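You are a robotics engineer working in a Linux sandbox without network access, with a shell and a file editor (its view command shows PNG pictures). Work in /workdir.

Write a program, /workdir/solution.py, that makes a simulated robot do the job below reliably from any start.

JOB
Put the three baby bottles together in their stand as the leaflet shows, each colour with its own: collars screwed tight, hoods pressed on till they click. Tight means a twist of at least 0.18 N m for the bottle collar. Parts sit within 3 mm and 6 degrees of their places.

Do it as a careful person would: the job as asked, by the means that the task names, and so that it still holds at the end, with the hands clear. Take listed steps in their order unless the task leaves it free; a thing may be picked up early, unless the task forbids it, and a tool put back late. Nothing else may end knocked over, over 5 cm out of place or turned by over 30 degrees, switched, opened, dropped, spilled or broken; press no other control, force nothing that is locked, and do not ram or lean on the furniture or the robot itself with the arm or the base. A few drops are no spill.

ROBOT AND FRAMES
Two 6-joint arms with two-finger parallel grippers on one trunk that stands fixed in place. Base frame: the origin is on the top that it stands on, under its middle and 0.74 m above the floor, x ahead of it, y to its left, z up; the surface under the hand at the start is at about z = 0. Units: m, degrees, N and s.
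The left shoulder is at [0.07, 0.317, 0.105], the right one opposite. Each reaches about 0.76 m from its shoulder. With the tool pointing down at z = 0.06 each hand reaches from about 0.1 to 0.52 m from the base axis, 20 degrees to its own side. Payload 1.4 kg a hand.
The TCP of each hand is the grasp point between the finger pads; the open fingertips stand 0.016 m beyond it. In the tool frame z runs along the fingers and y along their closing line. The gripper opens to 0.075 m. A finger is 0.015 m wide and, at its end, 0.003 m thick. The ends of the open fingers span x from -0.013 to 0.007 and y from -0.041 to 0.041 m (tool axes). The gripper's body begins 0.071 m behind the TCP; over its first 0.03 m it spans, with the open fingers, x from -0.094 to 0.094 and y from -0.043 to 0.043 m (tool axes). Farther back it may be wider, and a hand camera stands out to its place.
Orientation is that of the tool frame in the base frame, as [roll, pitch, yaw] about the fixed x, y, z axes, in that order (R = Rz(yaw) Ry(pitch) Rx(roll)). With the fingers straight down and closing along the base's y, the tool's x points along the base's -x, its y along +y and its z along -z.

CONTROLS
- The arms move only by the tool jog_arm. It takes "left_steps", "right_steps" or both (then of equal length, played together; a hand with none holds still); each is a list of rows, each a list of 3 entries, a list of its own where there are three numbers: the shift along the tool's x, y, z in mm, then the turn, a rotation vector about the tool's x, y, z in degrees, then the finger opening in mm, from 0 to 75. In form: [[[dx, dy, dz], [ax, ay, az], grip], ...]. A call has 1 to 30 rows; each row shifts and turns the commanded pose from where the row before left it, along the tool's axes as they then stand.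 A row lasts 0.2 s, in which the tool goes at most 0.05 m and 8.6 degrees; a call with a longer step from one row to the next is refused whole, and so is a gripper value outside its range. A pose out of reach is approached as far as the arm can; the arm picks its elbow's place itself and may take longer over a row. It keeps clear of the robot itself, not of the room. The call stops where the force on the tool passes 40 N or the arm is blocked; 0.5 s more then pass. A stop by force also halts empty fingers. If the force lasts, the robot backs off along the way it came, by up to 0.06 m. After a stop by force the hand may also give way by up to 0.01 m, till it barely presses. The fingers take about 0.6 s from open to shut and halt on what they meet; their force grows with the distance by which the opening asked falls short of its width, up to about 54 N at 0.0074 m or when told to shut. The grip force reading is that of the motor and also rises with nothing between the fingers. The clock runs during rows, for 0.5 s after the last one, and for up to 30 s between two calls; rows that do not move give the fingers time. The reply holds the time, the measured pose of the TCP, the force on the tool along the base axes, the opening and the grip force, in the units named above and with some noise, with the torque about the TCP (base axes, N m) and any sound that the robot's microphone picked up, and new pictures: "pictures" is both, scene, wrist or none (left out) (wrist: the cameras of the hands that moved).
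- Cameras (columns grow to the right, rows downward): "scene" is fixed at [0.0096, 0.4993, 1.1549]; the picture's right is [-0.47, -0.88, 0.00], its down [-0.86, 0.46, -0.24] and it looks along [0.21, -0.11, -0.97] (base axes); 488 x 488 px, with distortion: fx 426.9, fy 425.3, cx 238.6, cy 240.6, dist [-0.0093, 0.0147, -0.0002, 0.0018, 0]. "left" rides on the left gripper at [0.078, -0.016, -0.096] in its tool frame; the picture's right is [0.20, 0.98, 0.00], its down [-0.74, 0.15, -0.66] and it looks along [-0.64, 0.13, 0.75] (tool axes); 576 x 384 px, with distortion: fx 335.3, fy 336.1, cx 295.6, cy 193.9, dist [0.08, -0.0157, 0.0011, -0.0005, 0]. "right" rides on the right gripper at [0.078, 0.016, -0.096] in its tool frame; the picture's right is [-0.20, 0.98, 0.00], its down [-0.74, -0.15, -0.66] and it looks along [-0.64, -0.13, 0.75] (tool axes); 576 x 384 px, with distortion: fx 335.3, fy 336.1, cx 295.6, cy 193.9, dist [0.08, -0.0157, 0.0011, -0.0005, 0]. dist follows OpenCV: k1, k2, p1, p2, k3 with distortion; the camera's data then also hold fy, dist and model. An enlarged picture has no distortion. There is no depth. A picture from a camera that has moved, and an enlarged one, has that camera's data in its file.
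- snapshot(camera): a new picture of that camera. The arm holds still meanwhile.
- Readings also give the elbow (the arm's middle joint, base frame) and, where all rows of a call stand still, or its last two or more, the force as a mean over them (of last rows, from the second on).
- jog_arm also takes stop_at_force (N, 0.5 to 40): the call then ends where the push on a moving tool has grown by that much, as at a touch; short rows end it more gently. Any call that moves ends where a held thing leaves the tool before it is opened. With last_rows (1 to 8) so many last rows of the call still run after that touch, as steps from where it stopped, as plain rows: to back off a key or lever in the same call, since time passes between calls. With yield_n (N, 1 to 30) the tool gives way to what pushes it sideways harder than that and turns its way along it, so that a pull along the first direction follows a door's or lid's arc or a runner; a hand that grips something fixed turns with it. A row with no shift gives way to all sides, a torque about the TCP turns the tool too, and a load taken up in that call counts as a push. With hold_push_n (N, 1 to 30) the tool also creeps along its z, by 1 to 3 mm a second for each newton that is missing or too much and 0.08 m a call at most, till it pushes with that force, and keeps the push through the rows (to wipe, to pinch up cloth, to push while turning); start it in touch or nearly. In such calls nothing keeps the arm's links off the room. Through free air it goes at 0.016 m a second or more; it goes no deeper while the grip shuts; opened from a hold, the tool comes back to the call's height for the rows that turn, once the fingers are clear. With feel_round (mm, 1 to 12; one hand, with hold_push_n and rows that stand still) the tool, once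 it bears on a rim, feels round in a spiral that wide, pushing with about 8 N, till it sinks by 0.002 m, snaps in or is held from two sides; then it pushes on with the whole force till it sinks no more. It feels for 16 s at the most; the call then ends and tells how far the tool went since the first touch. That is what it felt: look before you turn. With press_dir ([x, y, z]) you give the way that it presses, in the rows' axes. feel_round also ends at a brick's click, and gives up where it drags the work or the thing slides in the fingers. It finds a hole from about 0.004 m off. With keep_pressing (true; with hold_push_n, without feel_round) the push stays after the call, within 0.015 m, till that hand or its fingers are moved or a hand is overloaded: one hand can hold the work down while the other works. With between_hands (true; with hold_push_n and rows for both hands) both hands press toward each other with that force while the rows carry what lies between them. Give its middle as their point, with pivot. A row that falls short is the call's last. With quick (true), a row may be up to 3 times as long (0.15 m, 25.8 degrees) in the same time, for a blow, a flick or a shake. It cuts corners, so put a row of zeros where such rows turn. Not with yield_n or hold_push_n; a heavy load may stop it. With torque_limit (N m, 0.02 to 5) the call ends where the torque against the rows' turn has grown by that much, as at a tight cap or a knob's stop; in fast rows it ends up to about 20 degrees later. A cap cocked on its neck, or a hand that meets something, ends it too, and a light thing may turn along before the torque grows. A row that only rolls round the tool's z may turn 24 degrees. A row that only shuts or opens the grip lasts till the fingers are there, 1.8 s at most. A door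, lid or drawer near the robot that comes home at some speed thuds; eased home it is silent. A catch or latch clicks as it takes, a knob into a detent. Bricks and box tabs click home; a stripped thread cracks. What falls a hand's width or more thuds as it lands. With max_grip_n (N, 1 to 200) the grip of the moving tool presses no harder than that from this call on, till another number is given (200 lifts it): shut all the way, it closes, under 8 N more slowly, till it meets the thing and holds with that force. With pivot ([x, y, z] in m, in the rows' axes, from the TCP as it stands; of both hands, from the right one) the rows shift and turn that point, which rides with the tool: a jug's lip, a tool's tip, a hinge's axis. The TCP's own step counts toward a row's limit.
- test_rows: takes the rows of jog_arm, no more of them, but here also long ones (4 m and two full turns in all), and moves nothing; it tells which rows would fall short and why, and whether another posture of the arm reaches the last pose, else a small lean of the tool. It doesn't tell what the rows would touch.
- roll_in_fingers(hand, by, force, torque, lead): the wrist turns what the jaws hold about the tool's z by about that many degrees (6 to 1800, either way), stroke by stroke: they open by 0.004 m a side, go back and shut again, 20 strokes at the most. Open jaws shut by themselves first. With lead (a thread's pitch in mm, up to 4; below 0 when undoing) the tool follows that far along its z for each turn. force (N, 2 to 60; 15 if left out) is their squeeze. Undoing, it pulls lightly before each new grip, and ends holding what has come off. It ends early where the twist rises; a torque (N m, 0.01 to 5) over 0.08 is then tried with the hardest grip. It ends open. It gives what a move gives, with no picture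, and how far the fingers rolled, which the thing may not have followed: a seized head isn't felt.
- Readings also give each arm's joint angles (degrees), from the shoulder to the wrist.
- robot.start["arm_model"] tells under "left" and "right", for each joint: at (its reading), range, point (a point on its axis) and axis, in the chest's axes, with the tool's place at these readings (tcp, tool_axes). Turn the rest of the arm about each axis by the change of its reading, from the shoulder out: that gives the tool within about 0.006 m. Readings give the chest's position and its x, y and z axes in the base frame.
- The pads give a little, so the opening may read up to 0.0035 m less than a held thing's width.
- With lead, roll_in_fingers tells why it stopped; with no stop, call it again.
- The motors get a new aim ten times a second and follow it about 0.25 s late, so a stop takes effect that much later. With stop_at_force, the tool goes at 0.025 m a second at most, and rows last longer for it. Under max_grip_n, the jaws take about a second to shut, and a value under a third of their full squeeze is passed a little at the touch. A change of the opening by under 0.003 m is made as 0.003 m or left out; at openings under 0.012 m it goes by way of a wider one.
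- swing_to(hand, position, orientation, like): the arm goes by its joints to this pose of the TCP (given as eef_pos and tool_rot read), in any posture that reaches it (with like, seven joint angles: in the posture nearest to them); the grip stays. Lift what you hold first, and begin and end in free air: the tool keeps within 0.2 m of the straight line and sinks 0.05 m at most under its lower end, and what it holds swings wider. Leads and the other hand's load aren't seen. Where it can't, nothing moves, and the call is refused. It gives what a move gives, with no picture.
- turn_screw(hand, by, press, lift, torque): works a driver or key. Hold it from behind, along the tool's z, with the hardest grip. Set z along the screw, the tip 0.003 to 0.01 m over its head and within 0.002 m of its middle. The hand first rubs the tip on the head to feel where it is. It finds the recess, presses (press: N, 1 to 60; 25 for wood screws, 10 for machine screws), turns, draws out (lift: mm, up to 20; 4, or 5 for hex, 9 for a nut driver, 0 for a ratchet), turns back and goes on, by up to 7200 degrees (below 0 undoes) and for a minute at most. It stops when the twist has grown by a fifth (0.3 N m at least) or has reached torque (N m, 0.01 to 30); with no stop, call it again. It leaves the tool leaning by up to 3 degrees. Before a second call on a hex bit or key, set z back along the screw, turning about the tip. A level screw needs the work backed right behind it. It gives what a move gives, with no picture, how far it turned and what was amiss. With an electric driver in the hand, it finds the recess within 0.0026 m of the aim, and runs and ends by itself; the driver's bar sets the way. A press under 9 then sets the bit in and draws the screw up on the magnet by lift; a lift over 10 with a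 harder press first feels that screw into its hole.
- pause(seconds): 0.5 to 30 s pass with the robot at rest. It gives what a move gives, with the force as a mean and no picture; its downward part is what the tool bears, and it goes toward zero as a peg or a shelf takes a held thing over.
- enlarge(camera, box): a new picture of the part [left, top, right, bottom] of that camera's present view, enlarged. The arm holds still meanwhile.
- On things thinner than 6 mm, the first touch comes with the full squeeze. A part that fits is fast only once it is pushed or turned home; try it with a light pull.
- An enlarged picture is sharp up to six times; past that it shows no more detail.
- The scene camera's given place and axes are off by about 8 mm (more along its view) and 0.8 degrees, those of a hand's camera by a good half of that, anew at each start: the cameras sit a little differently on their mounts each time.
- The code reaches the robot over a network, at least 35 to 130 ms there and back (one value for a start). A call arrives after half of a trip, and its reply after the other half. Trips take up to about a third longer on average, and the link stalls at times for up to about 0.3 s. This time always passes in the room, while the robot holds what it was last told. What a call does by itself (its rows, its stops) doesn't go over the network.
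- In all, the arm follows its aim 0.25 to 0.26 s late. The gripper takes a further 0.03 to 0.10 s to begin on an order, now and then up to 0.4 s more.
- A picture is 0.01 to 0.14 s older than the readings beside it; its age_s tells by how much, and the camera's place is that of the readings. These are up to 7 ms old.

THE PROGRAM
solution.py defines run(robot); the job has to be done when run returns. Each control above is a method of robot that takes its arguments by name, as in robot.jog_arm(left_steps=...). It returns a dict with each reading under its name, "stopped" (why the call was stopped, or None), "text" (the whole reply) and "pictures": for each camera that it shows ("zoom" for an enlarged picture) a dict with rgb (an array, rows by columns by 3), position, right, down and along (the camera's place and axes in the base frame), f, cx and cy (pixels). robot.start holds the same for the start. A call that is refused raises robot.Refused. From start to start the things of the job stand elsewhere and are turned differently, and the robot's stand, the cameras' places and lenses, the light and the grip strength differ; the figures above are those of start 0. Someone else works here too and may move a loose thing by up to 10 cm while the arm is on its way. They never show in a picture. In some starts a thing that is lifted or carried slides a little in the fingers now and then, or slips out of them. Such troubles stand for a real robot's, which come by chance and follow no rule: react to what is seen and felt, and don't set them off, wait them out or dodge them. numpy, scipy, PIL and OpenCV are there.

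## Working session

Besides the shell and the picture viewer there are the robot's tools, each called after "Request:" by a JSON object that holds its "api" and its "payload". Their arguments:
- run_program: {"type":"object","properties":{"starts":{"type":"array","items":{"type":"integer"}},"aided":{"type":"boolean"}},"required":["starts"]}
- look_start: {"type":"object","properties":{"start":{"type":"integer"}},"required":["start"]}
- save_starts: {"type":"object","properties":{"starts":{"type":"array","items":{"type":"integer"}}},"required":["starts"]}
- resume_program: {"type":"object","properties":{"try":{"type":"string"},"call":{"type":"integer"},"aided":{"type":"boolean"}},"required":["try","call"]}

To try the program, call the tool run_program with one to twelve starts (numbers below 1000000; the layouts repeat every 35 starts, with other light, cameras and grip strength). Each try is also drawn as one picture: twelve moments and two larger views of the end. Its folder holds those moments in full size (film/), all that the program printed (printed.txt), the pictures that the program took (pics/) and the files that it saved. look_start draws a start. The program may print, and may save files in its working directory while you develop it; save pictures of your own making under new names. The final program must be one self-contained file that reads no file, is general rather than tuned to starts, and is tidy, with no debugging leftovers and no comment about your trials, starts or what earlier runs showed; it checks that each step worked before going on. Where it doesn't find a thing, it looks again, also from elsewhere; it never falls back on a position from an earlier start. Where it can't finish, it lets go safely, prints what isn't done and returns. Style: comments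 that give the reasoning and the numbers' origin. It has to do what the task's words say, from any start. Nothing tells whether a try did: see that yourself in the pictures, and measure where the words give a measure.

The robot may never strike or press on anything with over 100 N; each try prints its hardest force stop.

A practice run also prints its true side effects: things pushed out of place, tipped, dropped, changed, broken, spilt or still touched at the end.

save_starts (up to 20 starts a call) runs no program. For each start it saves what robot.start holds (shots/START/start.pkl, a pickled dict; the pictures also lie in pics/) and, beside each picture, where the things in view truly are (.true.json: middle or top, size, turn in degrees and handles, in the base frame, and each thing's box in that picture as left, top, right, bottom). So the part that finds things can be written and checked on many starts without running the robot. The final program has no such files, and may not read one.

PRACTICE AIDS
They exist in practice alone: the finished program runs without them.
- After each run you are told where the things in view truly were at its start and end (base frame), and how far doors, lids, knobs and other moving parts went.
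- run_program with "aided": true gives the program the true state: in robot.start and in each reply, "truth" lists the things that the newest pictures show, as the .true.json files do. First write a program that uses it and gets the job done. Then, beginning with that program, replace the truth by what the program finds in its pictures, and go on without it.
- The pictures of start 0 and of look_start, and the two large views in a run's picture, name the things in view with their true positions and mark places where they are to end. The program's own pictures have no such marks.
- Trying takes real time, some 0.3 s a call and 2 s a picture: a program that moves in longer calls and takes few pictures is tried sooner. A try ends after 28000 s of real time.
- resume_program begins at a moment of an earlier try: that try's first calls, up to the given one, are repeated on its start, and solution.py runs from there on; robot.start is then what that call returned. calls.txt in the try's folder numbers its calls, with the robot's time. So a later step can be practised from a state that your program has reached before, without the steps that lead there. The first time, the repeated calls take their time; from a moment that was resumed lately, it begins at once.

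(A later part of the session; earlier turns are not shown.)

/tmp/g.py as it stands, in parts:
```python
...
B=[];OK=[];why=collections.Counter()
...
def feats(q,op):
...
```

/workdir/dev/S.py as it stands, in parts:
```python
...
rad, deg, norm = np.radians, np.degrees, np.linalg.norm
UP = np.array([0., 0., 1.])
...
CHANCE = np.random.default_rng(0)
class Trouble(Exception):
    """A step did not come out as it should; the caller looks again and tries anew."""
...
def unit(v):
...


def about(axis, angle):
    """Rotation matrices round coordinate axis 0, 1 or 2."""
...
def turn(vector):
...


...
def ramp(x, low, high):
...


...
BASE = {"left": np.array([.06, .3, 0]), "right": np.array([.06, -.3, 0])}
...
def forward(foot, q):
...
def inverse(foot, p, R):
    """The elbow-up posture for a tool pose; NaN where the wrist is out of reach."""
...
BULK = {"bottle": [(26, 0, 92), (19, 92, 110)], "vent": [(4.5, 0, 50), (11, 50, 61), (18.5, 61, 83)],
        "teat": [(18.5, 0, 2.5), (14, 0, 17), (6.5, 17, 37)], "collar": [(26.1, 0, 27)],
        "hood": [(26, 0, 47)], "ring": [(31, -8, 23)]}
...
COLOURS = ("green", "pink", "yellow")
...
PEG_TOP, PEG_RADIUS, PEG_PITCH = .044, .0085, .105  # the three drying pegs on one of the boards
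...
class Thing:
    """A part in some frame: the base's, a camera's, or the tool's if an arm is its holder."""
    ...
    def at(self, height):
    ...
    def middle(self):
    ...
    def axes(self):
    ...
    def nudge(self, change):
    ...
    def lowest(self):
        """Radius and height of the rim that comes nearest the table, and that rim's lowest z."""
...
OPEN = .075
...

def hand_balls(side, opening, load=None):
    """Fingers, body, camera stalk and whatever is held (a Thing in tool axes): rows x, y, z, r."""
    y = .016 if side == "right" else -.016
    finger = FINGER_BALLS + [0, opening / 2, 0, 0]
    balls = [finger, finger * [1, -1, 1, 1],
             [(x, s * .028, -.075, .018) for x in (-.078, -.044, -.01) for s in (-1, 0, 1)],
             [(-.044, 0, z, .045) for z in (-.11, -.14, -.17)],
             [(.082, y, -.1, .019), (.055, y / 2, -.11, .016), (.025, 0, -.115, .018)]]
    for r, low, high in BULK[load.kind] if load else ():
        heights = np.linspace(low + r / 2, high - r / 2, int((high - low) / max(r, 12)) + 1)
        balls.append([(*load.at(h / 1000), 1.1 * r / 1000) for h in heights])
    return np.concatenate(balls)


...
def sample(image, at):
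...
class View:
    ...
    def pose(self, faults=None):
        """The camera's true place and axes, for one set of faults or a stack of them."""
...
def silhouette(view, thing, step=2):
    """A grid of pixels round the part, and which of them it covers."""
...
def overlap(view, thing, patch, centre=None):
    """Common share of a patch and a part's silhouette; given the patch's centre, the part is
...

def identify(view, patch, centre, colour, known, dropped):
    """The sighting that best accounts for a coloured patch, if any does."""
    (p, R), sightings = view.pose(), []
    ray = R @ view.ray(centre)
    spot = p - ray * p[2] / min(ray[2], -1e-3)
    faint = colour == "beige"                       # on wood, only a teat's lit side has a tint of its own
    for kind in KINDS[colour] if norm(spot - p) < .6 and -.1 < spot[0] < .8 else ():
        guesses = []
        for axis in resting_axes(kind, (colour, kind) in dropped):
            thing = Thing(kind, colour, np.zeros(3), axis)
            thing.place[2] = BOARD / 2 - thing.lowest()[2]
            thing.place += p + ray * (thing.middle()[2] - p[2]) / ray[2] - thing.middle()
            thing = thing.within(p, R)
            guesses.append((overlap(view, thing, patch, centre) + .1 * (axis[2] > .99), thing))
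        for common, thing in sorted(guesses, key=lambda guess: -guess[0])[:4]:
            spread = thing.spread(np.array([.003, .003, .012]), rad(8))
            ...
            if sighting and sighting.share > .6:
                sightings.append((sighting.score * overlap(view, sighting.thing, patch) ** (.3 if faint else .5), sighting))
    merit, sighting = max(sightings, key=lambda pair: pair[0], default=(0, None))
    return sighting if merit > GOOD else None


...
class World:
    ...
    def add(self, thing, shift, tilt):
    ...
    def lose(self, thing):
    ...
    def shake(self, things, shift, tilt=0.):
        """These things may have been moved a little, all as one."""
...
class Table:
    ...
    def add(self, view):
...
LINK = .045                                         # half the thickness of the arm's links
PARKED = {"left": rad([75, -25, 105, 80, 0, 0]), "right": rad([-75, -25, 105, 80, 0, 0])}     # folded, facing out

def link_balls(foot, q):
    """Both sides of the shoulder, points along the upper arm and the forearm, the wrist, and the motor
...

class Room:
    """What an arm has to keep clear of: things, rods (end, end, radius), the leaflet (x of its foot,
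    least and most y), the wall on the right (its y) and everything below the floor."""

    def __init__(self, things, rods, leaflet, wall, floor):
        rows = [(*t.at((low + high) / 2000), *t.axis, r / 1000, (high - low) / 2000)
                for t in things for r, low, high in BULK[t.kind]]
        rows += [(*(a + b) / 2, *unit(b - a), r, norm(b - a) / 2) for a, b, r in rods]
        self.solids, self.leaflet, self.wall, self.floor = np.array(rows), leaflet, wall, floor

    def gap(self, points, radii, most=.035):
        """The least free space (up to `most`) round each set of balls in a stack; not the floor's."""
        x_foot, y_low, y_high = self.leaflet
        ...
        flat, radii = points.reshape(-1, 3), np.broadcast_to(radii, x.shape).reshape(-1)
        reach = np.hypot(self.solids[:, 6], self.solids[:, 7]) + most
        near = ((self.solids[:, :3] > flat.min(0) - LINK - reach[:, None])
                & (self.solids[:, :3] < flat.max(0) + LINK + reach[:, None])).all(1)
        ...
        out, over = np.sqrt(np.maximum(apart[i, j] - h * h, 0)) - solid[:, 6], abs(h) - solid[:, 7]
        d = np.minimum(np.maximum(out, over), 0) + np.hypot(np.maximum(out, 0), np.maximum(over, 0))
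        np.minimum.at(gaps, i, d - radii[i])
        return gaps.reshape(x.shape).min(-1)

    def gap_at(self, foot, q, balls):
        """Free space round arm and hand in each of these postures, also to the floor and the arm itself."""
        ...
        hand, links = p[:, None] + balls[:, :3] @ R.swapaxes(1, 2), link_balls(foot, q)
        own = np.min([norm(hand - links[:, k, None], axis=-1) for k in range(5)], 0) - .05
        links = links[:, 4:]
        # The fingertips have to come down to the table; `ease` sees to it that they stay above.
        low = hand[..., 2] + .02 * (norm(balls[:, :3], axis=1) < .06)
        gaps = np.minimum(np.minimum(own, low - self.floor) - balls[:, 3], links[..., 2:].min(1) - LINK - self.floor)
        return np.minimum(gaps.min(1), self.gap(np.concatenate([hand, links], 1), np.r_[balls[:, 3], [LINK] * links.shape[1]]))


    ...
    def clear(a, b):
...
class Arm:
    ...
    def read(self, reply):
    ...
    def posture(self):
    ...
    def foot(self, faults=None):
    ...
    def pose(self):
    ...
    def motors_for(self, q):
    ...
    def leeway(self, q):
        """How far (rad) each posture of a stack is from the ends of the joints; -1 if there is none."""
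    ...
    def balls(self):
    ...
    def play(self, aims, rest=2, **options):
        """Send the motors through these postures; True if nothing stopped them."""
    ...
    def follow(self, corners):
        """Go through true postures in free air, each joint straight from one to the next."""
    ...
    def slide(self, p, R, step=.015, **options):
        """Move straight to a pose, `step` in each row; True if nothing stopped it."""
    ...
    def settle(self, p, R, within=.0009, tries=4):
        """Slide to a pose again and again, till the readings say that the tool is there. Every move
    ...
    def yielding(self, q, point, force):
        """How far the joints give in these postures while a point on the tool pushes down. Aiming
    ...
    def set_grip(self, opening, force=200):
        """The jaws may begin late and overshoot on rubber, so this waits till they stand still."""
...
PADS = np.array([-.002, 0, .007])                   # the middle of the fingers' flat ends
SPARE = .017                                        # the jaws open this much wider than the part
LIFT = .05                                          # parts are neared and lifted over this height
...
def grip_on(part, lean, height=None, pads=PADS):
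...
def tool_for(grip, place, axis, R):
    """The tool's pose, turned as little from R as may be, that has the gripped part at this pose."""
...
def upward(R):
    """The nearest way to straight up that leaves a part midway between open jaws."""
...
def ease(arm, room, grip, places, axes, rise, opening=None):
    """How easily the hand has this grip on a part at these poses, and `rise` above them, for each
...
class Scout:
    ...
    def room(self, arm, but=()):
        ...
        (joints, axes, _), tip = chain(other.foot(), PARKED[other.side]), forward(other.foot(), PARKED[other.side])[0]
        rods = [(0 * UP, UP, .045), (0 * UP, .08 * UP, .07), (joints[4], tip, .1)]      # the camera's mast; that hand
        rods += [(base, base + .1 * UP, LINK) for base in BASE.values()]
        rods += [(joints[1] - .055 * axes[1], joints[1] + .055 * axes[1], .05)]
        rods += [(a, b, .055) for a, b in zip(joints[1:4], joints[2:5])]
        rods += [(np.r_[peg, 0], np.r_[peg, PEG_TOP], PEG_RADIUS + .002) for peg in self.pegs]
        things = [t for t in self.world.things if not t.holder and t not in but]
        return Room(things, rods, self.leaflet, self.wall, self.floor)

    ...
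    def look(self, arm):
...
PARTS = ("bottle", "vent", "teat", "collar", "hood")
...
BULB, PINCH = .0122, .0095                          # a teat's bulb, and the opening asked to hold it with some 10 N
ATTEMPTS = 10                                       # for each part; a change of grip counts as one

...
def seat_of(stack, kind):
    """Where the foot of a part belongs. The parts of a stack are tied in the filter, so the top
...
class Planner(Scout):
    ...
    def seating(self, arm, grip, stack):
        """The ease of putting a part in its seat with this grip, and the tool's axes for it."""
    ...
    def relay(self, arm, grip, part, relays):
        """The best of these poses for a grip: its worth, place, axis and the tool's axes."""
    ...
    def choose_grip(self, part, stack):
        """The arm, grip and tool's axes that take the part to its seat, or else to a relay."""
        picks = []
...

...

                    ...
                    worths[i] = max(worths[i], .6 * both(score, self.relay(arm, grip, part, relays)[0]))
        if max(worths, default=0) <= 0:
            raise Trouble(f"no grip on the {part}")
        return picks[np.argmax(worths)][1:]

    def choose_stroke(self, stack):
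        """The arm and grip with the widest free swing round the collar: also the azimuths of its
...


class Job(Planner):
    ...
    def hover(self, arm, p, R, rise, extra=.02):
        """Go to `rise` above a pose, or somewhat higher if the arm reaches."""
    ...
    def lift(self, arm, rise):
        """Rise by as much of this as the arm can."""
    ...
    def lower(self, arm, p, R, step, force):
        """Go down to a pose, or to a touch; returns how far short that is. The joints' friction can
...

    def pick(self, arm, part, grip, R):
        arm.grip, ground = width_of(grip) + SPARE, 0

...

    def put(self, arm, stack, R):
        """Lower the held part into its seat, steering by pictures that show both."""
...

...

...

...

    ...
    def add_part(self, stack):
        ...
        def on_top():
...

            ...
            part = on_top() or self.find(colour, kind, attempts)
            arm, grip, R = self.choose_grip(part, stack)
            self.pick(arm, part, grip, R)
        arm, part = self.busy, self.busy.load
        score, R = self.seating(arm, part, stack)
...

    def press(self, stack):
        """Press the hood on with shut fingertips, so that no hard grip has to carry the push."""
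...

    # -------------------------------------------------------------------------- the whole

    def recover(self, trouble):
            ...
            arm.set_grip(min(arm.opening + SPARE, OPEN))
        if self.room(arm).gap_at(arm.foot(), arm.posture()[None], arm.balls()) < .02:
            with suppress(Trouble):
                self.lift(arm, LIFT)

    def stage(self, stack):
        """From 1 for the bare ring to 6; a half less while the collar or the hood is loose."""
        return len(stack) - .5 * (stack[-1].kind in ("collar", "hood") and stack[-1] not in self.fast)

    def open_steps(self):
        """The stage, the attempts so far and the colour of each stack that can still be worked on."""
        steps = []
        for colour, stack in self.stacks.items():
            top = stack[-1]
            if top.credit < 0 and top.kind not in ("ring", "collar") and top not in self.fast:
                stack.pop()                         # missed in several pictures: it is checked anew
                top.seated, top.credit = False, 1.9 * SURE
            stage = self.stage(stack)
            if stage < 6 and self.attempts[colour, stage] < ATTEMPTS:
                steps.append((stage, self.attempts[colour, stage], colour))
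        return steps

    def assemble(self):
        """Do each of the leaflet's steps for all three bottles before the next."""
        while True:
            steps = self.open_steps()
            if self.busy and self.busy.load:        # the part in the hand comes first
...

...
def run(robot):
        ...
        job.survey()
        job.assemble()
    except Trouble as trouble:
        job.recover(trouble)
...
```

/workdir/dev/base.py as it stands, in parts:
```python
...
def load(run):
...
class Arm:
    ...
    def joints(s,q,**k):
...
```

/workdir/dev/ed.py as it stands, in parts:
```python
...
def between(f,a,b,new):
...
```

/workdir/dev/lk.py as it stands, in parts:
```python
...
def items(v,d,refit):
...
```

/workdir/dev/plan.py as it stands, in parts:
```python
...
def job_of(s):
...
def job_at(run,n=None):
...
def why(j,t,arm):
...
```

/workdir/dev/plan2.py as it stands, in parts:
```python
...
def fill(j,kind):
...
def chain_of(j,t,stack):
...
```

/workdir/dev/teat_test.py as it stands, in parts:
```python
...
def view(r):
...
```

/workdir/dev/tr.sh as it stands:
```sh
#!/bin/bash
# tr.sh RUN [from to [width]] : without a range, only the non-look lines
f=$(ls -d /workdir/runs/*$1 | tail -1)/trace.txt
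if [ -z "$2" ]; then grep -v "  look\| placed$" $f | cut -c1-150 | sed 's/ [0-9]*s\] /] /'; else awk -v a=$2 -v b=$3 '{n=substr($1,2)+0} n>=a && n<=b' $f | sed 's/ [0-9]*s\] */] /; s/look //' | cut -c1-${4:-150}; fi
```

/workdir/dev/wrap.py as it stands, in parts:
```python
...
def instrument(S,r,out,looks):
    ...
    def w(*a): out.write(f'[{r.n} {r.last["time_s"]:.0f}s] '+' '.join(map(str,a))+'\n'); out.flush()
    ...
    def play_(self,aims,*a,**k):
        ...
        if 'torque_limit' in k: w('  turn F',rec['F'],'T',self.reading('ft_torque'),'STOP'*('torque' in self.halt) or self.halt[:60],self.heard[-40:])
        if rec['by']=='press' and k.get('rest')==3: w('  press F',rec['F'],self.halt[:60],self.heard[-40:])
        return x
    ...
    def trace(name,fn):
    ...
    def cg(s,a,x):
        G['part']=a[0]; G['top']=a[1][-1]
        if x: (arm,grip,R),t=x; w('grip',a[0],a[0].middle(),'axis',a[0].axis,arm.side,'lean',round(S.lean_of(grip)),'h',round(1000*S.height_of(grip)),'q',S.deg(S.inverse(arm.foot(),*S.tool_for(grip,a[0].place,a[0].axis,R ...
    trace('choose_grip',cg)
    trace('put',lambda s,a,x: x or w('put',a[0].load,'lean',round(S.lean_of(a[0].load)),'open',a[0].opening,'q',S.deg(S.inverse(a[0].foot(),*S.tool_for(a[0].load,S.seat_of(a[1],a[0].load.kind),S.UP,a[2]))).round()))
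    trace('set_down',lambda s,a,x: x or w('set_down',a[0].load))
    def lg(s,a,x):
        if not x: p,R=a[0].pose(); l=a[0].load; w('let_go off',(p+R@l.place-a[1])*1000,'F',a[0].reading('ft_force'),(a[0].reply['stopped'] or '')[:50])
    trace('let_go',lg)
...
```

```bash
cd /workdir && python3 - <<'E'
import numpy as np
X=np.load('/tmp/tf.npy'); T=X[:,1]>0
for a,b in ((.05,.02),(.04,.02),(.06,.02),(.05,.015),(.06,.01),(.08,.01)):
  for e in (.3,.2):
    m=X[:,2]*X[:,4]**e*np.clip((a-X[:,7])/(a-b),0,1)
    print(a,b,e,'lost',(m[T]<=.5).sum(),'of',T.sum(),'false',(m[~T]>.5).sum())
m=X[:,2]*X[:,4]**.3*np.clip((.06-X[:,7])/.04,0,1)
np.set_printoptions(precision=2,suppress=True,linewidth=200); print(X[T&(m<=.5)][:,[0,2,3,4,5,6,7,10]]); print(X[~T&(m>.5)][:,[0,2,3,4,5,6,7,10]])
E
```

```text
0.05 0.02 0.3 lost 11 of 518 false 5
0.05 0.02 0.2 lost 11 of 518 false 8
0.04 0.02 0.3 lost 14 of 518 false 3
0.04 0.02 0.2 lost 13 of 518 false 3
0.06 0.02 0.3 lost 10 of 518 false 10
0.06 0.02 0.2 lost 10 of 518 false 14
0.05 0.015 0.3 lost 16 of 518 false 1
0.05 0.015 0.2 lost 14 of 518 false 1
0.06 0.01 0.3 lost 18 of 518 false 1
0.06 0.01 0.2 lost 15 of 518 false 1
0.08 0.01 0.3 lost 14 of 518 false 5
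0.08 0.01 0.2 lost 11 of 518 false 8
[[ 71.     0.68   0.56   0.44   0.62   0.05   0.15   0.46]
 [ 90.     0.75   0.61   0.36   0.49   0.07   0.16   0.55]
 [206.     0.74   0.67   0.55   0.88   0.2    0.1    0.06]
 [296.     0.87   0.83   0.58   0.97   0.06   0.04   0.44]
 [306.     0.68   0.5    0.48   0.74   0.18   0.03   0.01]
 [332.     0.66   0.59   0.79   0.85   0.21   0.04   0.16]
 [337.     0.79   0.74   0.58   0.65   0.3    0.05   0.16]
 [458.     0.91   0.79   0.23   0.79   0.08   0.11   0.31]
 [462.     0.91   0.76   0.5    0.73   0.07   0.16   0.31]
 [563.     0.7    0.42   0.7    0.89   0.13   0.05   0.05]]
[[ 66.     0.59   0.52   0.75   1.     0.06   0.01  -0.  ]
 [170.     0.79   0.5    0.61   0.82   0.11   0.03   0.63]
 [184.     0.65   0.52   0.41   1.     0.04   0.02   0.58]
 [190.     0.78   0.62   0.69   0.99   0.09   0.03   0.59]
 [214.     0.76   0.58   0.7    0.94   0.1    0.03   0.61]
 [328.     0.77   0.55   0.64   0.98   0.1    0.03   0.63]
 [388.     0.79   0.6    0.68   0.96   0.1    0.03   0.62]
 [395.     0.66   0.55   0.74   0.96   0.1    0.03   0.64]
 [566.     0.64   0.51   0.61   0.99   0.08   0.02   0.01]
 [584.     0.76   0.59   0.65   0.96   0.09   0.03   0.61]]
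```

```bash
cd /workdir && python3 - <<'E'
import sys; sys.path.insert(0,'dev'); from ed import *
sub('20',"""                sightings.append((sighting.score * overlap(view, sighting.thing, patch) ** (.3 if faint else .5), sighting))
""","""                common = overlap(view, sighting.thing, patch)
                common = common ** .3 * evenness(view, sighting.thing) if faint else common ** .5
                sightings.append((sighting.score * common, sighting))
""")
sub('20','''def identify(view''','''def evenness(view, thing):
    """Over a teat the tint varies by under 0.02; over print and patterned cloth, by 0.03 and more."""
    grid, covered = silhouette(view, thing)
    covered &= sample(np.uint8(view.fingers), grid) == 0
    return ramp(-sample(view.cold, grid)[covered].std(), -.05, -.02) if covered.any() else 0


def identify(view''')
E
python3 dev/mk.py; time python3 dev/teat_test.py; python3 dev/teat_show.py miss
```

```text
board 164 found 0.96 depth [-5. -3. -0.  4.  7.] score [0.818 0.916] tilt err [1. 4.]
wood 231 found 0.95 depth [-7. -5. -2.  4. 10.] score [0.77  0.874] tilt err [ 1. 16.]
side 36 found 0.97 depth [-7. -2.  2. 12. 14.] score [0.728 0.896] tilt err [2. 8.]
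false 9 of 643 scores [0.714 0.781 0.79 ] x<.45: 3 time 0.361
Counter({'030_start148': 5, 's/027_start8': 3, '/029_start29': 2, '/029_start31': 2, '/026_start32': 1, '/027_start13': 1, '/028_start17': 1, '/028_start22': 1, '/028_start25': 1, '/028_start26': 1, '/028_start27': 1, '/029_start28': 1})
real	2m10.077s
user	4m11.258s
sys	0m3.213s
```

```bash
cd /workdir && dev/tr.sh 030_start152 | grep -v "turn F\|sits True\|press F\|let_go off\| put " | cut -c1-170 | grep -B4 -A3 "DROP beige" | head -40; python3 - <<'E'
import sys; sys.path.insert(0,'/workdir/dev')
from plan import *
j=job_at('030_start152'); t=[x for x in j.world.things if x.kind=='teat' and not x.seated][0]; print(t.place,t.axis,np.array(j.leaflet),np.array(j.pegs))
for a in j.arms: why(j,t,a)
j=job_at('030_start148',880); t=[x for x in j.world.things if x.kind=='collar' and not x.seated][0]; print(t.place,t.axis,np.array(j.leaflet),[ (str(x),x.middle()) for x in j.world.things if norm(x.middle()-t.middle())<.12])
for a in j.arms: why(j,t,a)
E
```

```text
[338] grip blue vent [0.33 0.12 0.02] axis [ 0.01 -0.98  0.21] left lean 55 h 75 q [-51.  33.  92.  68. -21.  33.] 0.3s
[362] grip beige teat [0.33 0.55 0.02] axis [ 0.01 -0.01  1.  ] left lean 25 h 31 q [ 43.   9. 114.  32.   1.   3.] 0.2s
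[383] grip beige teat [0.24 0.48 0.02] axis [0.01 0.   1.  ] left lean 20 h 31 q [ 50.  -9. 130.  47.  15.  50.] 0.2s
[405] grip beige teat [0.54 0.58 0.01] axis [ 0.42 -0.01  0.91] left lean 50 h 31 q [28. 51. 53. 48. -2. 13.] 0.1s
[415] DROP beige teat row 0 of 14
[417] trouble: the left arm was dropped on purpose
[423] trouble: no grip on the beige teat
[426] trouble: no grip on the beige teat
[0.506 0.565 0.021] [-0.914 -0.211 -0.347] [0.556 0.093 0.537] [[0.267 0.573]
 [0.372 0.573]
 [0.477 0.573]]
left 0.031 score lean leeway gaps dig level q [ -0.7 -70.   68.1  -9.8   5.   -4.    0.   35.9  27.1 103.1  11.8  14.5  17.8]
left 0.031 score lean leeway gaps dig level q [ -0.6 -70.   61.1  -9.7   1.8  -6.5  -0.2  39.7  30.6  97.4  18.2  25.7  18.7]
left 0.031 score lean leeway gaps dig level q [ -0.6 -65.   59.2  -9.6   1.8  -6.5  -0.2  40.4  28.3 104.    9.   27.7  17.1]
[ 0.565 -0.091  0.024] [-0.999 -0.052 -0.005] [ 0.562 -0.021  0.423] [('green hood', array([ 0.551, -0.147,  0.026])), ('pink collar', array([ 0.552, -0.091,  0.024]))]
left 0.0135 score lean leeway gaps dig level q [ -0.5 -60.   34.3  -8.1  16.7  -1.9  -0.5 -35.2  53.1  59.9  25.4   1.7 -46.9]
left 0.0135 score lean leeway gaps dig level q [ -0.5 -65.   24.5  -7.9  16.7  -1.7  -0.5 -34.   57.5  50.2  34.2   6.1 -45.8]
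left 0.0135 score lean leeway gaps dig level q [ -0.5 -70.   10.3  -7.7  16.7  -1.5  -0.5 -33.   64.4  35.9  45.3  10.2 -44.4]
left 0.005 score lean leeway gaps dig level q [ -0.5 -65.   19.5  -7.1  16.7  -1.6  -0.5 -33.5  60.2  45.1  36.7   6.4 -45.4]
left 0.005 score lean leeway gaps dig level q [ -0.5 -60.   30.4  -7.   16.7  -1.8  -0.5 -34.6  55.2  56.1  27.2   2.1 -46.5]
left 0.005 score lean leeway gaps dig level q [ -0.4 -55.   38.6  -6.7  16.7  -1.9  -0.5 -35.8  51.6  64.3  19.1  -2.4 -47.4]
right 0.0135 score lean leeway gaps dig level q [ -0.5 -55.    1.9  -8.2  16.7  -2.   -0.5  33.6  55.3  54.1  48.5  40.3  12.8]
right 0.0135 score lean leeway gaps dig level q [ -0.5 -45.   38.4  -8.2  16.7  -2.   -0.5  34.6  45.2  77.   23.2  42.3   5.3]
right 0.0135 score lean leeway gaps dig level q [ -0.5 -40.   44.5  -8.1  16.7  -1.9  -0.5  35.   42.   85.9  11.1  42.8   1.1]
right 0.005 score lean leeway gaps dig level q [ -0.5 -40.   44.9  -7.9  16.7  -1.9  -0.5  34.4  43.5  83.4  11.8  42.5   0.5]
right 0.005 score lean leeway gaps dig level q [ -0.4 -50.   20.   -6.6  16.7  -2.   -0.5  33.6  51.4  63.3  36.6  41.2   8.6]
right 0.005 score lean leeway gaps dig level q [ -0.4 -45.   35.   -6.5  16.7  -1.9  -0.5  34.1  46.9  74.2  24.   42.    4.7]
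```

```bash
cd /workdir && cat > /tmp/g5.py <<'E'
import sys; sys.path.insert(0,'/tmp')
from g import *
F=np.array([feats(q,op) for q,op,_ in B]); M=[B[i] for i in np.nonzero((F[:,0]<.06)&(F[:,2]>.02))[0]]
M+=[(rad(q),50,rad(q)) for q in ([20,-20,143,67,12,62],[70,-6,143,73,20,-70],[45,-24,139,79,3,-92],[49,-24,140,78,33,92],[-83,-21,141,59,-3,51],[-68,-16,146,59,-16,92],[-78,-24,148,61,-26,78],[-83,-30,153,51,-33,108],[-77,-25,150,58,-22,103])]
rows=[]
for q,op,q0 in M:
    q=(q+q0)/2; p,R=forward(0,q); b=hand_balls('left',op/1000); h=p+b[:,:3]@R.T; l=link_balls(0,q)
    d=np.array([norm(h-l[k],axis=-1)-.05-b[:,3] for k in range(5)]); k,i=np.unravel_index(d.argmin(),d.shape); j=i-len(b)
    name='finger' if j<-15 else 'body' if j<-6 else 'wrist' if j<-3 else 'cam'
    loc=about(2,-q[0])@h[i]
    rows.append((name,k,d.min(),op,*b[i,:3],*loc,*deg(q)))
for nm in('finger','body','wrist','cam'):
  for k in range(5):
    r=np.array([x[2:] for x in rows if x[0]==nm and x[1]==k])
    if len(r): print(nm,k,len(r),np.percentile(r[:,0],[0,25,50,75,100]))
for x in sorted(rows,key=lambda x:-x[2])[:24]: print(x[0],x[1],np.array(x[2:10]),np.array(x[10:]).round())
E
python3 /tmp/g5.py
```

```text
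finger 0 18 [-0.01  -0.005  0.001  0.005  0.028]
finger 1 17 [-0.016 -0.013 -0.01   0.011  0.028]
body 0 13 [-0.012  0.007  0.01   0.01   0.033]
body 1 9 [-0.008  0.004  0.015  0.017  0.021]
wrist 0 5 [-0.032 -0.031 -0.029 -0.024  0.007]
wrist 1 3 [-0.032 -0.03  -0.028 -0.021 -0.014]
cam 0 12 [-0.032 -0.016 -0.007 -0.005  0.   ]
cam 1 12 [-0.02  -0.012 -0.004  0.008  0.031]
cam 2 49 [-0.024 -0.015 -0.01  -0.003  0.019]
cam 3 1 [0.03 0.03 0.03 0.03 0.03]
body 0 [ 0.033 50.    -0.078 -0.028 -0.075  0.118 -0.007  0.083] [-68. -16. 146.  59. -16.  92.]
cam 1 [ 0.031 50.     0.082 -0.016 -0.1    0.078  0.091  0.144] [-83. -21. 141.  59.  -3.  51.]
cam 3 [ 0.03  75.     0.082 -0.016 -0.1    0.115  0.063  0.196] [ 45.  12. 127.  78. -25.  25.]
finger 1 [ 0.028 75.     0.004  0.039  0.011  0.081  0.     0.056] [ 54.  20. 124.  81.  -5. -52.]
finger 0 [ 0.028 10.    -0.001  0.015 -0.033  0.104 -0.021  0.095] [-63.  -9. 134.  79.  -6. -69.]
cam 1 [ 0.026 10.     0.082 -0.016 -0.1    0.107  0.01   0.068] [-126.  -10.  139.   62.   55.   70.]
finger 0 [ 0.024 10.    -0.001  0.015 -0.033  0.096 -0.037  0.127] [-51. -28. 134.  78.   5. -54.]
cam 1 [ 0.022 75.     0.082 -0.016 -0.1    0.102  0.041  0.071] [ 83. -21. 150.  25. -56.  -4.]
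body 1 [ 0.021 50.    -0.044 -0.028 -0.075  0.108  0.035  0.103] [-78. -24. 148.  61. -26.  78.]
body 1 [ 0.021 50.    -0.078 -0.028 -0.075  0.106  0.03   0.084] [-83. -30. 153.  51. -33. 108.]
finger 1 [ 0.02  10.    -0.001 -0.015 -0.033  0.094  0.023  0.125] [ 32. -33. 135.  76.  -1.  46.]
cam 2 [ 0.019 75.     0.055 -0.008 -0.11   0.07  -0.064  0.179] [-43.  -5. 149.  62.  61. -13.]
finger 1 [ 0.019 10.    -0.001 -0.015 -0.033  0.092  0.004  0.125] [ 22. -33. 135.  78.   9.  53.]
finger 0 [ 0.017 10.    -0.001  0.015 -0.033  0.09  -0.038  0.121] [-60. -24. 135.  77.  16. -22.]
body 1 [ 0.017 10.    -0.078 -0.028 -0.075  0.098  0.01   0.137] [ 42. -23. 138.  81. -29.  77.]
body 1 [ 0.016 10.    -0.01  -0.028 -0.075  0.073  0.026  0.169] [-47. -43. 138.  75. -15.  44.]
finger 0 [ 0.015 10.    -0.001  0.015 -0.033  0.091 -0.033  0.111] [-40. -20. 136.  76.  12. -25.]
finger 1 [ 0.015 75.    -0.043  0.051 -0.048  0.094  0.029  0.109] [ 71. -27. 141.  67. -16. -94.]
body 1 [ 0.015 50.    -0.078 -0.028 -0.075  0.1    0.009  0.086] [-77. -25. 150.  58. -22. 103.]
body 0 [ 0.014 10.    -0.078  0.028 -0.075  0.094 -0.019  0.069] [ -6.  11. 143.  73.  34. -79.]
body 0 [ 0.013 10.    -0.078  0.028 -0.075  0.101 -0.024  0.1  ] [-16.  -9. 143.  73.  36. -84.]
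body 1 [ 0.013 10.    -0.01  -0.028 -0.075  0.094  0.049  0.118] [ 33. -20. 146.  64. -34.  37.]
finger 1 [ 0.011 75.    -0.03  -0.051 -0.048  0.066  0.074  0.108] [ 44.  -9. 145.  76. -52.  40.]
body 0 [ 0.01  10.    -0.044  0.028 -0.075  0.085 -0.039  0.144] [-47. -33. 143.  77.  35. -55.]
```

```bash
cd /workdir && cat dev/plan2.py; cat dev/ed.py; cat dev/tb.sh
```

```text
"plans for dropped parts: how many picks till seated"
import sys; sys.path.insert(0,'/workdir/dev')
from plan import *
def fill(j,kind):
    for t in [t for t in j.world.things if t.kind in PARTS[:PARTS.index(kind)]]: j.world.remove(t)
    for c,s in j.stacks.items():
        for k in PARTS[:PARTS.index(kind)]:
            t=Thing(k,c,seat_of(s,k),UP); t.seated=True; j.world.add(t,.001,.01); s.append(t)
def chain_of(j,t,stack):
    out=[]
    for i in range(6):
        try: arm,grip,R=j.choose_grip(t,stack)
        except Trouble: return out+['NOGRIP']
        sc=j.seating(arm,grip,stack)[0]; out.append(f'{arm.side[0]}{lean_of(grip):.0f}h{1000*height_of(grip):.0f}')
        if sc>=FEASIBLE: return out+[f'seat{sc:.1f}']
        w,place,axis,R=j.relay(arm,grip,t,j.relays(t,stack))
        if w<=0: return out+['NOPLACE']
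        out.append(f'>{deg(np.arccos(axis[2])):.0f}'); t.place,t.axis=place.copy(),axis.copy()
        if axis[2]>.5: t.place[2],t.axis=0,UP
    return out+['LOOP']
if __name__=='__main__':
  kind,tilt=sys.argv[1],float(sys.argv[2]); rng=np.random.default_rng(1)
  for s in map(int,sys.argv[3:]):
    j=job_of(s); fill(j,kind); t=[t for t in j.world.things if t.kind==kind][0]; stack=j.stacks[t.colour]
    while True:
        p=np.r_[rng.uniform(.15,.48),stack[0].place[1]+rng.uniform(-.35,.35),0]
        if min(norm((o.middle()-p)[:2]) for o in j.world.things if o is not t)>.075 and min(norm(p-b) for b in BASE.values())>.14: break
    t.axis=about(2,rng.uniform(0,6.3))@about(1,rad(tilt))@UP; t.place=p; t.place=p-t.lowest()[2]*UP; t0=time.time()
    print(s,p[:2],t.axis,*chain_of(j,t,stack),f'{time.time()-t0:.0f}s',flush=True)
def sub(f,a,b,n=1):
    f='/workdir/src/'+[x for x in __import__('os').listdir('/workdir/src') if x.startswith(str(f))][0]
    s=open(f).read(); assert a in s,(f,a); assert n==0 or s.count(a)==1,(f,a,s.count(a)); open(f,'w').write(s.replace(a,b))
def between(f,a,b,new):
    f='/workdir/src/'+[x for x in __import__('os').listdir('/workdir/src') if x.startswith(str(f))][0]
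    s=open(f).read(); i=s.index(a); j=s.index(b,i) if b else len(s); open(f,'w').write(s[:i]+new+s[j:])
#!/bin/bash
# troubles of a run, repeated ones folded
for d in /workdir/runs/$1*; do echo "== ${d##*_}"; grep "trouble\|not done\|DROP" $d/trace.txt | grep -v "on purpose" | sed 's/ [0-9]*s\] /] /; s/trouble: //; s/stopped in row.*held thing/SLIP/; s/; the commanded.*//' | awk '{n=$1; $1=""; if($0!=p){printf "%s%s%s", (c>1?" x" c:""), (NR>1?"; ":""), n $0; c=0} c++; p=$0} END{print (c>1?" x" c:"")}' | cut -c1-900; done
```

```bash
cd /workdir && cat > dev/plan3.py <<'E'
"plans for all parts of all true layouts"
import sys; sys.path.insert(0,'/workdir/dev')
from plan2 import *
from multiprocessing import Pool
def one(s):
    out={}
    for kind in PARTS:
        for i,c in enumerate(COLOURS):
            j=job_of(s); fill(j,kind); ts=[t for t in j.world.things if t.kind==kind and not t.seated]
            if len(ts)<=i: continue
            try: out[s,kind,i]=chain_of(j,ts[i],j.stacks[c])
            except Trouble as e: out[s,kind,i]=[str(e)]
            if kind=='hood':
                try: a,g,az=j.choose_stroke(j.stacks[c]); out[s,'screw',i]=[f'seat{deg(az[0]-az[2])/100:.1f}']
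                except Trouble: out[s,'screw',i]=['NOROOM']
    return out
if __name__=='__main__':
    with Pool(2) as P: O={k:v for o in P.map(one,range(35),1) for k,v in o.items()}
    pickle.dump(O,open(f'/tmp/plan3_{sys.argv[1]}.pkl','wb'))
    old=pickle.load(open(f'/tmp/plan3_{sys.argv[2]}.pkl','rb')) if sys.argv[2:] else {}
    bad=lambda v: not v[-1].startswith('seat') or float(v[-1][4:])<.45 or len(v)>4
    print(len(O),'relays',sum(len(v)>2 for v in O.values()))
    for k,v in O.items():
        if bad(v) or k in old and bad(old[k]): print(k,*v,'   was' if old else '',*old.get(k,[]))
E
time python3 dev/plan3.py a
```

```text
605 relays 38
(13, 'bottle', 0) NOGRIP 
(13, 'collar', 2) l30h14 seat0.4 
(13, 'hood', 2) l35h28 seat0.4 
(13, 'screw', 2) seat0.4 
real	2m6.319s
user	4m6.547s
sys	0m1.527s
```

```bash
cd /workdir && python3 - <<'E'
import sys; sys.path.insert(0,'dev'); from ed import *
sub('40',"""        own = np.min([norm(hand - links[:, k, None], axis=-1) for k in range(5)], 0) - .05
""","""        own = np.min([norm(hand - links[:, k, None], axis=-1) - r for k, r in enumerate(OWN)], 0)
""")
sub('40',"""PARKED = {""","""OWN = (.062, .062, .05, .05, .05)                   # how far the robot's guard keeps a hand off its shoulder and upper arm
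PARKED = {""")
sub('50',"(0 * UP, .08 * UP, .07), (joints[4], tip, .1)]      #","(0 * UP, .14 * UP, .075), (joints[4], tip, .1)]     #")
sub('50',"joints[1] + .055 * axes[1], .05)]","joints[1] + .055 * axes[1], .06)]")
sub('50',"rods += [(a, b, .055) for","rods += [(a, b, .067) for")
E
python3 dev/mk.py; time python3 dev/plan3.py b a
```

```text
605 relays 43
(10, 'vent', 0) r-35h75 seat0.4    was l75h75 seat0.6
(12, 'vent', 2) l-45h75 seat0.4    was l-45h75 seat0.6
(13, 'bottle', 0) NOGRIP    was NOGRIP
(13, 'bottle', 2) NOGRIP    was l10h68 seat0.6
(13, 'collar', 2) l25h14 seat0.4    was l30h14 seat0.4
(13, 'hood', 2) l35h28 seat0.4    was l35h28 seat0.4
(13, 'screw', 2) seat0.1    was seat0.4
real	2m25.053s
user	4m41.075s
sys	0m1.436s
```

```bash
cd /workdir && python3 - <<'E'
import sys; sys.path.insert(0,'dev'); from ed import *
sub('40',"""        own = np.min([norm(hand - links[:, k, None], axis=-1) - r for k, r in enumerate(OWN)], 0)
""","""        own = np.min([norm(hand - links[:, k, None], axis=-1) for k in range(5)], 0) - .05 - balls[:, 3]
""")
sub('40',"np.minimum(np.minimum(own, low - self.floor) - balls[:, 3], links","np.minimum(np.minimum(guarded(own), low - self.floor - balls[:, 3]), links")
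sub('40',"""OWN = (.062, .062, .05, .05, .05)                   # how far the robot's guard keeps a hand off its shoulder and upper arm
""","")
sub('40','''class Room:
    """What an arm has to keep clear of: things, rods (end, end, radius), the leaflet (x of its foot,
    least and most y), the wall on the right (its y) and everything below the floor."""

    def __init__(self, things, rods, leaflet, wall, floor):
''','''def guarded(gap):
    """What a gap to the robot itself is worth: its own guard may stop a move up to 2.5 cm short of it."""
    return np.maximum(gap / 2, gap - .012)


class Room:
    """What an arm has to keep clear of: things, pegs (x, y), rods of the robot (end, end, radius), the
    leaflet (x of its foot, least and most y), the wall on the right (its y) and all below the floor."""

    def __init__(self, things, pegs, rods, leaflet, wall, floor):
''')
sub('40',"""        rows += [(*(a + b) / 2, *unit(b - a), r, norm(b - a) / 2) for a, b, r in rods]
""","""        rows += [(*peg, PEG_TOP / 2, *UP, PEG_RADIUS + .002, PEG_TOP / 2) for peg in pegs]
        rows += [(*(a + b) / 2, *unit(b - a), r, norm(b - a) / 2) for a, b, r in rods]
        self.of_robot = np.arange(len(rows)) >= len(rows) - len(rods)
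""")
sub('40',"self.solids[:, 7]) + most\n","self.solids[:, 7]) + most + .012\n")
sub('40',"""np.maximum(over, 0))
        np.minimum.at(gaps, i, d - radii[i])
""","""np.maximum(over, 0)) - radii[i]
        np.minimum.at(gaps, i, np.where(self.of_robot[near][j], guarded(d), d))
""")
sub('50',"joints[1] + .055 * axes[1], .06)]","joints[1] + .055 * axes[1], .05)]")
sub('50',"rods += [(a, b, .067) for","rods += [(a, b, .055) for")
sub('50',"""        rods += [(np.r_[peg, 0], np.r_[peg, PEG_TOP], PEG_RADIUS + .002) for peg in self.pegs]
""","")
sub('50',"Room(things, rods,","Room(things, self.pegs, rods,")
sub('50',"(0 * UP, .14 * UP, .075)","(0 * UP, .14 * UP, .07) ")
sub('50',".07) , (joints[4], tip, .1)]     #",".07), (joints[4], tip, .1)]      #")
E
python3 dev/mk.py; time python3 dev/plan3.py c a
```

```text
605 relays 42
(12, 'vent', 2) l-45h75 seat0.4    was l-45h75 seat0.6
(13, 'bottle', 0) NOGRIP    was NOGRIP
(13, 'bottle', 2) NOGRIP    was l10h68 seat0.6
(13, 'collar', 2) l25h14 seat0.2    was l30h14 seat0.4
(13, 'hood', 2) l35h28 seat0.4    was l35h28 seat0.4
(13, 'screw', 2) seat0.2    was seat0.4
real	2m24.097s
user	4m40.548s
sys	0m1.535s
```

```bash
cd /workdir && cat > /tmp/p.py <<'E'
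import sys; sys.path.insert(0,'/workdir/dev')
from plan2 import *
j=job_of(13); print([s[0].place for s in j.stacks.values()])
ts=[t for t in j.world.things if t.kind=='bottle']; 
for t in ts: print(t.middle(),t.axis)
for a in j.arms: why(j,ts[2],a)
for kind in PARTS:
    j=job_of(13); fill(j,kind); st=j.stacks['yellow']; t=Thing(kind,'yellow',0*UP,UP)
    for a in j.arms:
        best=max((j.seating(a,grip_on(t,l),st)[0],l) for l in range(-70,75,5)); g=grip_on(t,best[1]); R=j.seating(a,g,st)[1]
        print(kind,a.side,np.array(best),R is not None and deg(inverse(a.foot(),*tool_for(g,seat_of(st,kind),UP,R))).round())
E
python3 /tmp/p.py
```

```text
[array([0.345, 0.238, 0.008]), array([0.262, 0.272, 0.008]), array([0.179, 0.306, 0.008])]
[0.279 0.801 0.026] [0.035 0.999 0.   ]
[0.417 0.588 0.077] [0. 0. 1.]
[0.156 0.69  0.077] [0. 0. 1.]
left 0.068 score lean leeway gaps dig level q [  2.3  55.   44.7  35.   35.   56.9   0.   86.1  -0.5 130.3   1.1  28.9  22.7]
left 0.068 score lean leeway gaps dig level q [  2.3  55.   48.4  35.   35.   56.9   0.   64.    2.2 126.6   6.5 -36.1 -30.7]
left 0.068 score lean leeway gaps dig level q [  2.3  55.   49.8  35.   35.   56.9   0.   89.    3.1 125.2   8.5  38.2  33.4]
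left 0.045 score lean leeway gaps dig level q [  2.3  45.   52.6  35.   35.   33.6   0.   65.3  10.9 114.9  24.1 -35.2 -45. ]
left 0.045 score lean leeway gaps dig level q [  2.3  45.   54.8  35.   35.   33.6   0.   67.1   7.4 120.2  16.2 -28.8 -33.3]
left 0.045 score lean leeway gaps dig level q [  2.3  45.   55.9  35.   35.   33.6   0.   85.7   8.2 119.1  17.8  30.4  35.9]
left 0.016 score lean leeway gaps dig level q [  1.8 -10.   19.8  26.6  35.    6.6   0.   66.   28.5  92.7  57.7  -9.9  96.1]
left 0.016 score lean leeway gaps dig level q [  1.8 -10.   19.   26.6  35.    6.6   0.   86.4  29.2  91.6  58.5  10.  -93.7]
left 0.016 score lean leeway gaps dig level q [ 1.8 -5.  18.  26.8 35.   6.8  0.  68.1 28.6 91.2 59.5 -4.9 98.1]
bottle left [0.357 5.   ] [  9. -31. 136.  71.  -3. -31.]
bottle right [ 0.686 60.   ] [ 70.  50.  60.  22. -42. -31.]
vent left [ 0.264 30.   ] [ -9. -54. 134.  73. -14. -26.]
vent right [ 0.872 60.   ] [ 71.  43.  63.  21. -33. -22.]
teat left [ 0.673 35.   ] [-16. -54. 127.  78. -20. -31.]
teat right [ 0.678 55.   ] [ 74.  44.  51.  34. -21. -16.]
collar left [ 0.241 25.   ] [ -4. -49. 131.  74. -10. -22.]
collar right [ 0.069 50.   ] [79. 44. 54. 32. -1. -1.]
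hood left [ 0.399 35.   ] [-16. -54. 128.  77. -20. -31.]
hood right [ 0.312 60.   ] [ 71.  43.  55.  28. -33. -22.]
```

```bash
cd /workdir && python3 - <<'E'
import sys; sys.path.insert(0,'dev'); from ed import *
sub('40',"""    \"\"\"What a gap to the robot itself is worth: its own guard may stop a move up to 2.5 cm short of it.\"\"\"
    return np.maximum(gap / 2, gap - .012)""","""    \"\"\"What a gap to the robot itself is worth: its own guard now and then stops a move up to 3 cm short.\"\"\"
    return gap - .012 * ramp(gap, .006, .03)""")

sub('60',"ATTEMPTS = 10                                       # for each part; a change of grip counts as one",
"ATTEMPTS = 8                                        # for each part in one round; a change of grip counts as one")

# nudge planning
sub('60','''    def choose_stroke(self, stack):''','''    def choose_push(self, part):
        """The arm, the tool's axes, and the start and end of a push with the shut fingertips that
        takes a part a few centimetres toward more room and easier reach. Pushes are drawn at random."""
        n, (way, heading, roll) = 4000, about(2, CHANCE.uniform(0, 2 * np.pi, (3, 4000)))
        way, R = way[..., 0], heading @ about(1, np.pi - CHANCE.uniform(0, rad(50), n)) @ roll
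        middle = np.r_[part.middle()[:2], max(part.lowest()[2], 0) + .012]
        starts = middle - CHANCE.uniform(.025, .08, (n, 1)) * way - R @ TIPS
        ends = middle + .02 * way - R @ TIPS
        own = part_balls(part)
        tracks = own[:, :3] + np.array([0, .015, .03, .045])[:, None, None, None] * way[:, None]
        choices = []
        for arm in self.arms:
            room, rest, balls = self.room(arm), self.room(arm, [part]), hand_balls(arm.side, 0)
            q = inverse(arm.foot(), np.array([starts + LIFT * upward(R), starts, ends]), R)
            for i in np.nonzero((arm.leeway(q).min(0) > .08) & (abs(R[:, 2, 1]) < .5))[0][:300]:
                free = min(*room.gap_at(arm.foot(), q[:2, i], balls), *rest.gap_at(arm.foot(), q[2:, i], balls))
                gaps = rest.gap(tracks[:, i], own[:, 3])
                if free > .005 and gaps.min() > min(gaps[0], 0) - .002:
                    # The hands reach best about 0.33 m from their feet.
                    far = abs(norm(tracks[-1, i, 0] - list(BASE.values()), axis=1).min() - .33)
                    choices.append((gaps[-1] + min(free, .01) - .3 * far - .2 * norm(ends[i] - starts[i]),
                                    arm, R[i], starts[i], ends[i]))
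        if not choices:
            raise Trouble(f"no grip on the {part}, and no way to push it")
        return max(choices, key=lambda choice: choice[0])[1:]

    def choose_stroke(self, stack):''')
sub('60',"""        n, (way, heading, roll) = 4000, about(2, CHANCE.uniform(0, 2 * np.pi, (3, 4000)))
""","""        n = 4000
        way, heading, roll = about(2, CHANCE.uniform(0, 2 * np.pi, (3, n)))
""")
sub('60',"""        if max(worths, default=0) <= 0:
            raise Trouble(f"no grip on the {part}")
        return picks[np.argmax(worths)][1:]""","""        return picks[np.argmax(worths)][1:] if max(worths, default=0) > 0 else None""")
sub('60',"that take the part to its seat, or else to a relay.\"\"\"","that take the part to its seat, or else to a relay; None if none do.\"\"\"")
sub('60',"""            arm, grip, R = self.choose_grip(part, stack)
            self.pick(arm, part, grip, R)
""","""            choice = self.choose_grip(part, stack)
            if not choice:                          # perched in its seat, or wedged against something
                return self.push_down(part, stack, [7]) if part is on_top() else self.nudge(part)
            self.pick(part, *choice)
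""")
sub('60',"def pick(self, arm, part, grip, R):","def pick(self, part, arm, grip, R):")
sub('60','''    def put(self, arm, stack, R):''','''    def nudge(self, part):
        arm, R, start, end = self.choose_push(part)
        arm.set_grip(0, 10)
        self.hover(arm, start, R, LIFT)
        if self.lower(arm, start, R, .012, 8) < .005:
            arm.slide(end, R, .006, stop_at_force=8)
        self.world.dropped.add((part.colour, part.kind))
        self.world.lose(part)
        self.lift(arm, LIFT + .02)

    def put(self, arm, stack, R):''')
between('60','    def press(self, stack):','    # -------------------------------------------------------------------------- the whole','''    def push_down(self, part, stack, forces):
        """Press on a part's top with shut fingertips, so that no hard grip has to carry the push.
        The forces are tried in turn till it clicks; True if it did."""
        top, choices = BULK[part.kind][-1][2] / 1000, []
        for arm in self.arms:
            for lean in range(15, 50, 5):
                grip = grip_on(part, lean, top, TIPS)
                score, R = ease(arm, self.room(arm, [*stack, part]), grip, (part.at(top) - top * UP)[None], UP[None], .015, 0)
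                choices.append((score.max() - lean / 200 + .2 * (arm is self.busy), arm, R[0, score.argmax()]))
        _, arm, R = max(choices, key=lambda choice: choice[0])
        self.hover(arm, part.at(top) - R @ TIPS, R, .015, .01)
        self.look(arm)
        arm.set_grip(0, 10)
        p = part.at(top) - R @ TIPS
        arm.settle(p + .004 * UP, R, .001, 3)
        arm.heard = ""
        arm.slide(p - .001 * UP, R, .004)
        for force in forces:
            q = inverse(arm.foot(), np.r_[p[:2], arm.pose()[0][2]], R)
            through = arm.play([arm.motors_for(q) + arm.yielding(q, TIPS, force)], rest=3)
            if "snap" in arm.heard or not through:
                break
        arm.play([arm.motors_for(q)], rest=0)
        if "snap" in arm.heard:
            self.fast.add(part)
        self.lift(arm, .025)
        arm.set_grip(OPEN)
        if part in self.world.things:
            self.world.shake([part], np.array([.0005, .0005, .002]), 0 if part.seated else rad(6))

    def press(self, stack):
        hood = stack[-1]
        self.push_down(hood, stack, (7, 13, 19, 25, 30, 34))        # push fits take 5 to about 25 N
        if hood not in self.fast:
            raise Trouble(f"the {hood} did not click")
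        print(f"{hood} clicked")

''')
sub('60',"""        The forces are tried in turn till it clicks; True if it did.\"\"\"""","""        The forces are tried in turn till it clicks.\"\"\"""")
sub('47',"SPARE = .017 ","TIPS = np.array([.005, 0, .016])                    # their leading edge\nSPARE = .017 ")
sub('17','''    for r, low, high in BULK[load.kind] if load else ():
        heights = np.linspace(low + r / 2, high - r / 2, int((high - low) / max(r, 12)) + 1)
        balls.append([(*load.at(h / 1000), 1.1 * r / 1000) for h in heights])
    return np.concatenate(balls)''','''    return np.concatenate(balls + ([part_balls(load)] if load else []))''')
sub('17','''def hand_balls(''','''def part_balls(part):
    return np.array([(*part.at(h / 1000), 1.1 * r / 1000) for r, low, high in BULK[part.kind]
                     for h in np.linspace(low + r / 2, high - r / 2, int((high - low) / max(r, 12)) + 1)])


def hand_balls(''')
sub('60',"""        if self.room(arm).gap_at(arm.foot(), arm.posture()[None], arm.balls()) < .02:
            with suppress(Trouble):
                self.lift(arm, LIFT)
""","""        if self.room(arm).gap_at(arm.foot(), arm.posture()[None], arm.balls()) < .02:
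            self.back_out(arm)

    def back_out(self, arm):
        \"\"\"Rise out of the thick. If the robot's guard or a joint's end bars the straight way up, rise
        in small steps that lean at random, and come no nearer to anything.\"\"\"
        goal = arm.pose()[0][2] + LIFT - .01
        with suppress(Trouble):
            self.lift(arm, LIFT)
        for _ in range(12):
            (p, R), room = arm.pose(), self.room(arm)
            if p[2] > goal:
                return
            places = p + CHANCE.normal([0, 0, .012], [.005, .005, .003], (100, 3))
            q = inverse(arm.foot(), places, turn(CHANCE.normal(0, rad(4), (100, 3))) @ R)
            q = np.array([arm.posture(), *q[arm.leeway(q) > .015]])
            gaps = room.gap_at(arm.foot(), q, arm.balls())
            steps = q[1:][gaps[1:] > min(gaps[0], .01) - .001]
            if not len(steps):
                return
            with suppress(Trouble):
                arm.follow(steps[:1])
""")
sub('60',"""        job.assemble()
""","""        for _ in range(3):                          # what was in the way in one round may be gone in the next
            job.assemble()
""")
sub('60','''before the next."""
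        while True:''','''before the next."""
        self.attempts.clear()
        while True:''')
s=open('dev/wrap.py').read()
s=s.replace("        if x: (arm,grip,R),t=x;","        if x and x[0]: (arm,grip,R),t=x;")
s=s.replace("    trace('choose_grip',cg)\n","""    trace('choose_grip',cg)
    trace('choose_push',lambda s,a,x: x and w('nudge',a[0],a[0].middle(),'axis',a[0].axis,x[0][0].side,'from',x[0][2],'to',x[0][3],'z',x[0][1][:,2],f'{x[1]:.1f}s'))
    trace('push_down',lambda s,a,x: x or a[0].seated or w('tap',a[0]))
    trace('back_out',lambda s,a,x: w('back_out',a[0].pose()[0]))
""").replace("rec['by']=='press'","rec['by']=='push_down'")
open('dev/wrap.py','w').write(s)
s=open('dev/plan2.py').read()
s=s.replace("""        try: arm,grip,R=j.choose_grip(t,stack)
        except Trouble: return out+['NOGRIP']""","""        try: arm,grip,R=j.choose_grip(t,stack)
        except (Trouble,TypeError): return out+['NOGRIP']""")
open('dev/plan2.py','w').write(s)
E
python3 dev/mk.py; time python3 dev/plan3.py d a; cat > /tmp/p.py <<'E'
import sys; sys.path.insert(0,'/workdir/dev')
from plan import *
for run,n,kind in (('030_start152',None,'teat'),('030_start148',880,'collar')):
    j=job_at(run,n); t=[x for x in j.world.things if x.kind==kind and not x.seated][0]; print(t.middle(),t.axis)
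    for _ in range(3):
        t0=time.time(); a,R,s,e=j.choose_push(t); print(a.side,R[:,2],s+R@TIPS,e+R@TIPS,time.time()-t0)
E
python3 /tmp/p.py
```

```text
605 relays 39
(13, 'bottle', 0) NOGRIP    was NOGRIP
(13, 'collar', 2) l30h14 seat0.4    was l30h14 seat0.4
(13, 'hood', 2) l35h28 seat0.4    was l35h28 seat0.4
(13, 'screw', 2) seat0.4    was seat0.4
[0.497 0.562 0.018] [-0.914 -0.211 -0.347]
left [ 0.411 -0.058 -0.91 ] [0.512 0.601 0.015] [0.49  0.544 0.015] 0.27977538108825684
left [ 0.127  0.511 -0.85 ] [0.503 0.603 0.015] [0.494 0.543 0.015] 0.2719264030456543
left [ 0.395 -0.089 -0.915] [0.501 0.598 0.015] [0.495 0.543 0.015] 0.27613329887390137
[ 0.552 -0.091  0.024] [-0.999 -0.052 -0.005]
right [ 0.524 -0.111 -0.845] [ 0.617 -0.117  0.012] [ 0.533 -0.084  0.012] 0.28527331352233887
left [ 0.391 -0.584 -0.711] [ 0.525 -0.101  0.012] [ 0.571 -0.085  0.012] 0.3004946708679199
right [ 0.303  0.464 -0.832] [ 0.624 -0.107  0.012] [ 0.532 -0.087  0.012] 0.28274989128112793
real	2m17.611s
user	4m30.613s
sys	0m1.263s
```

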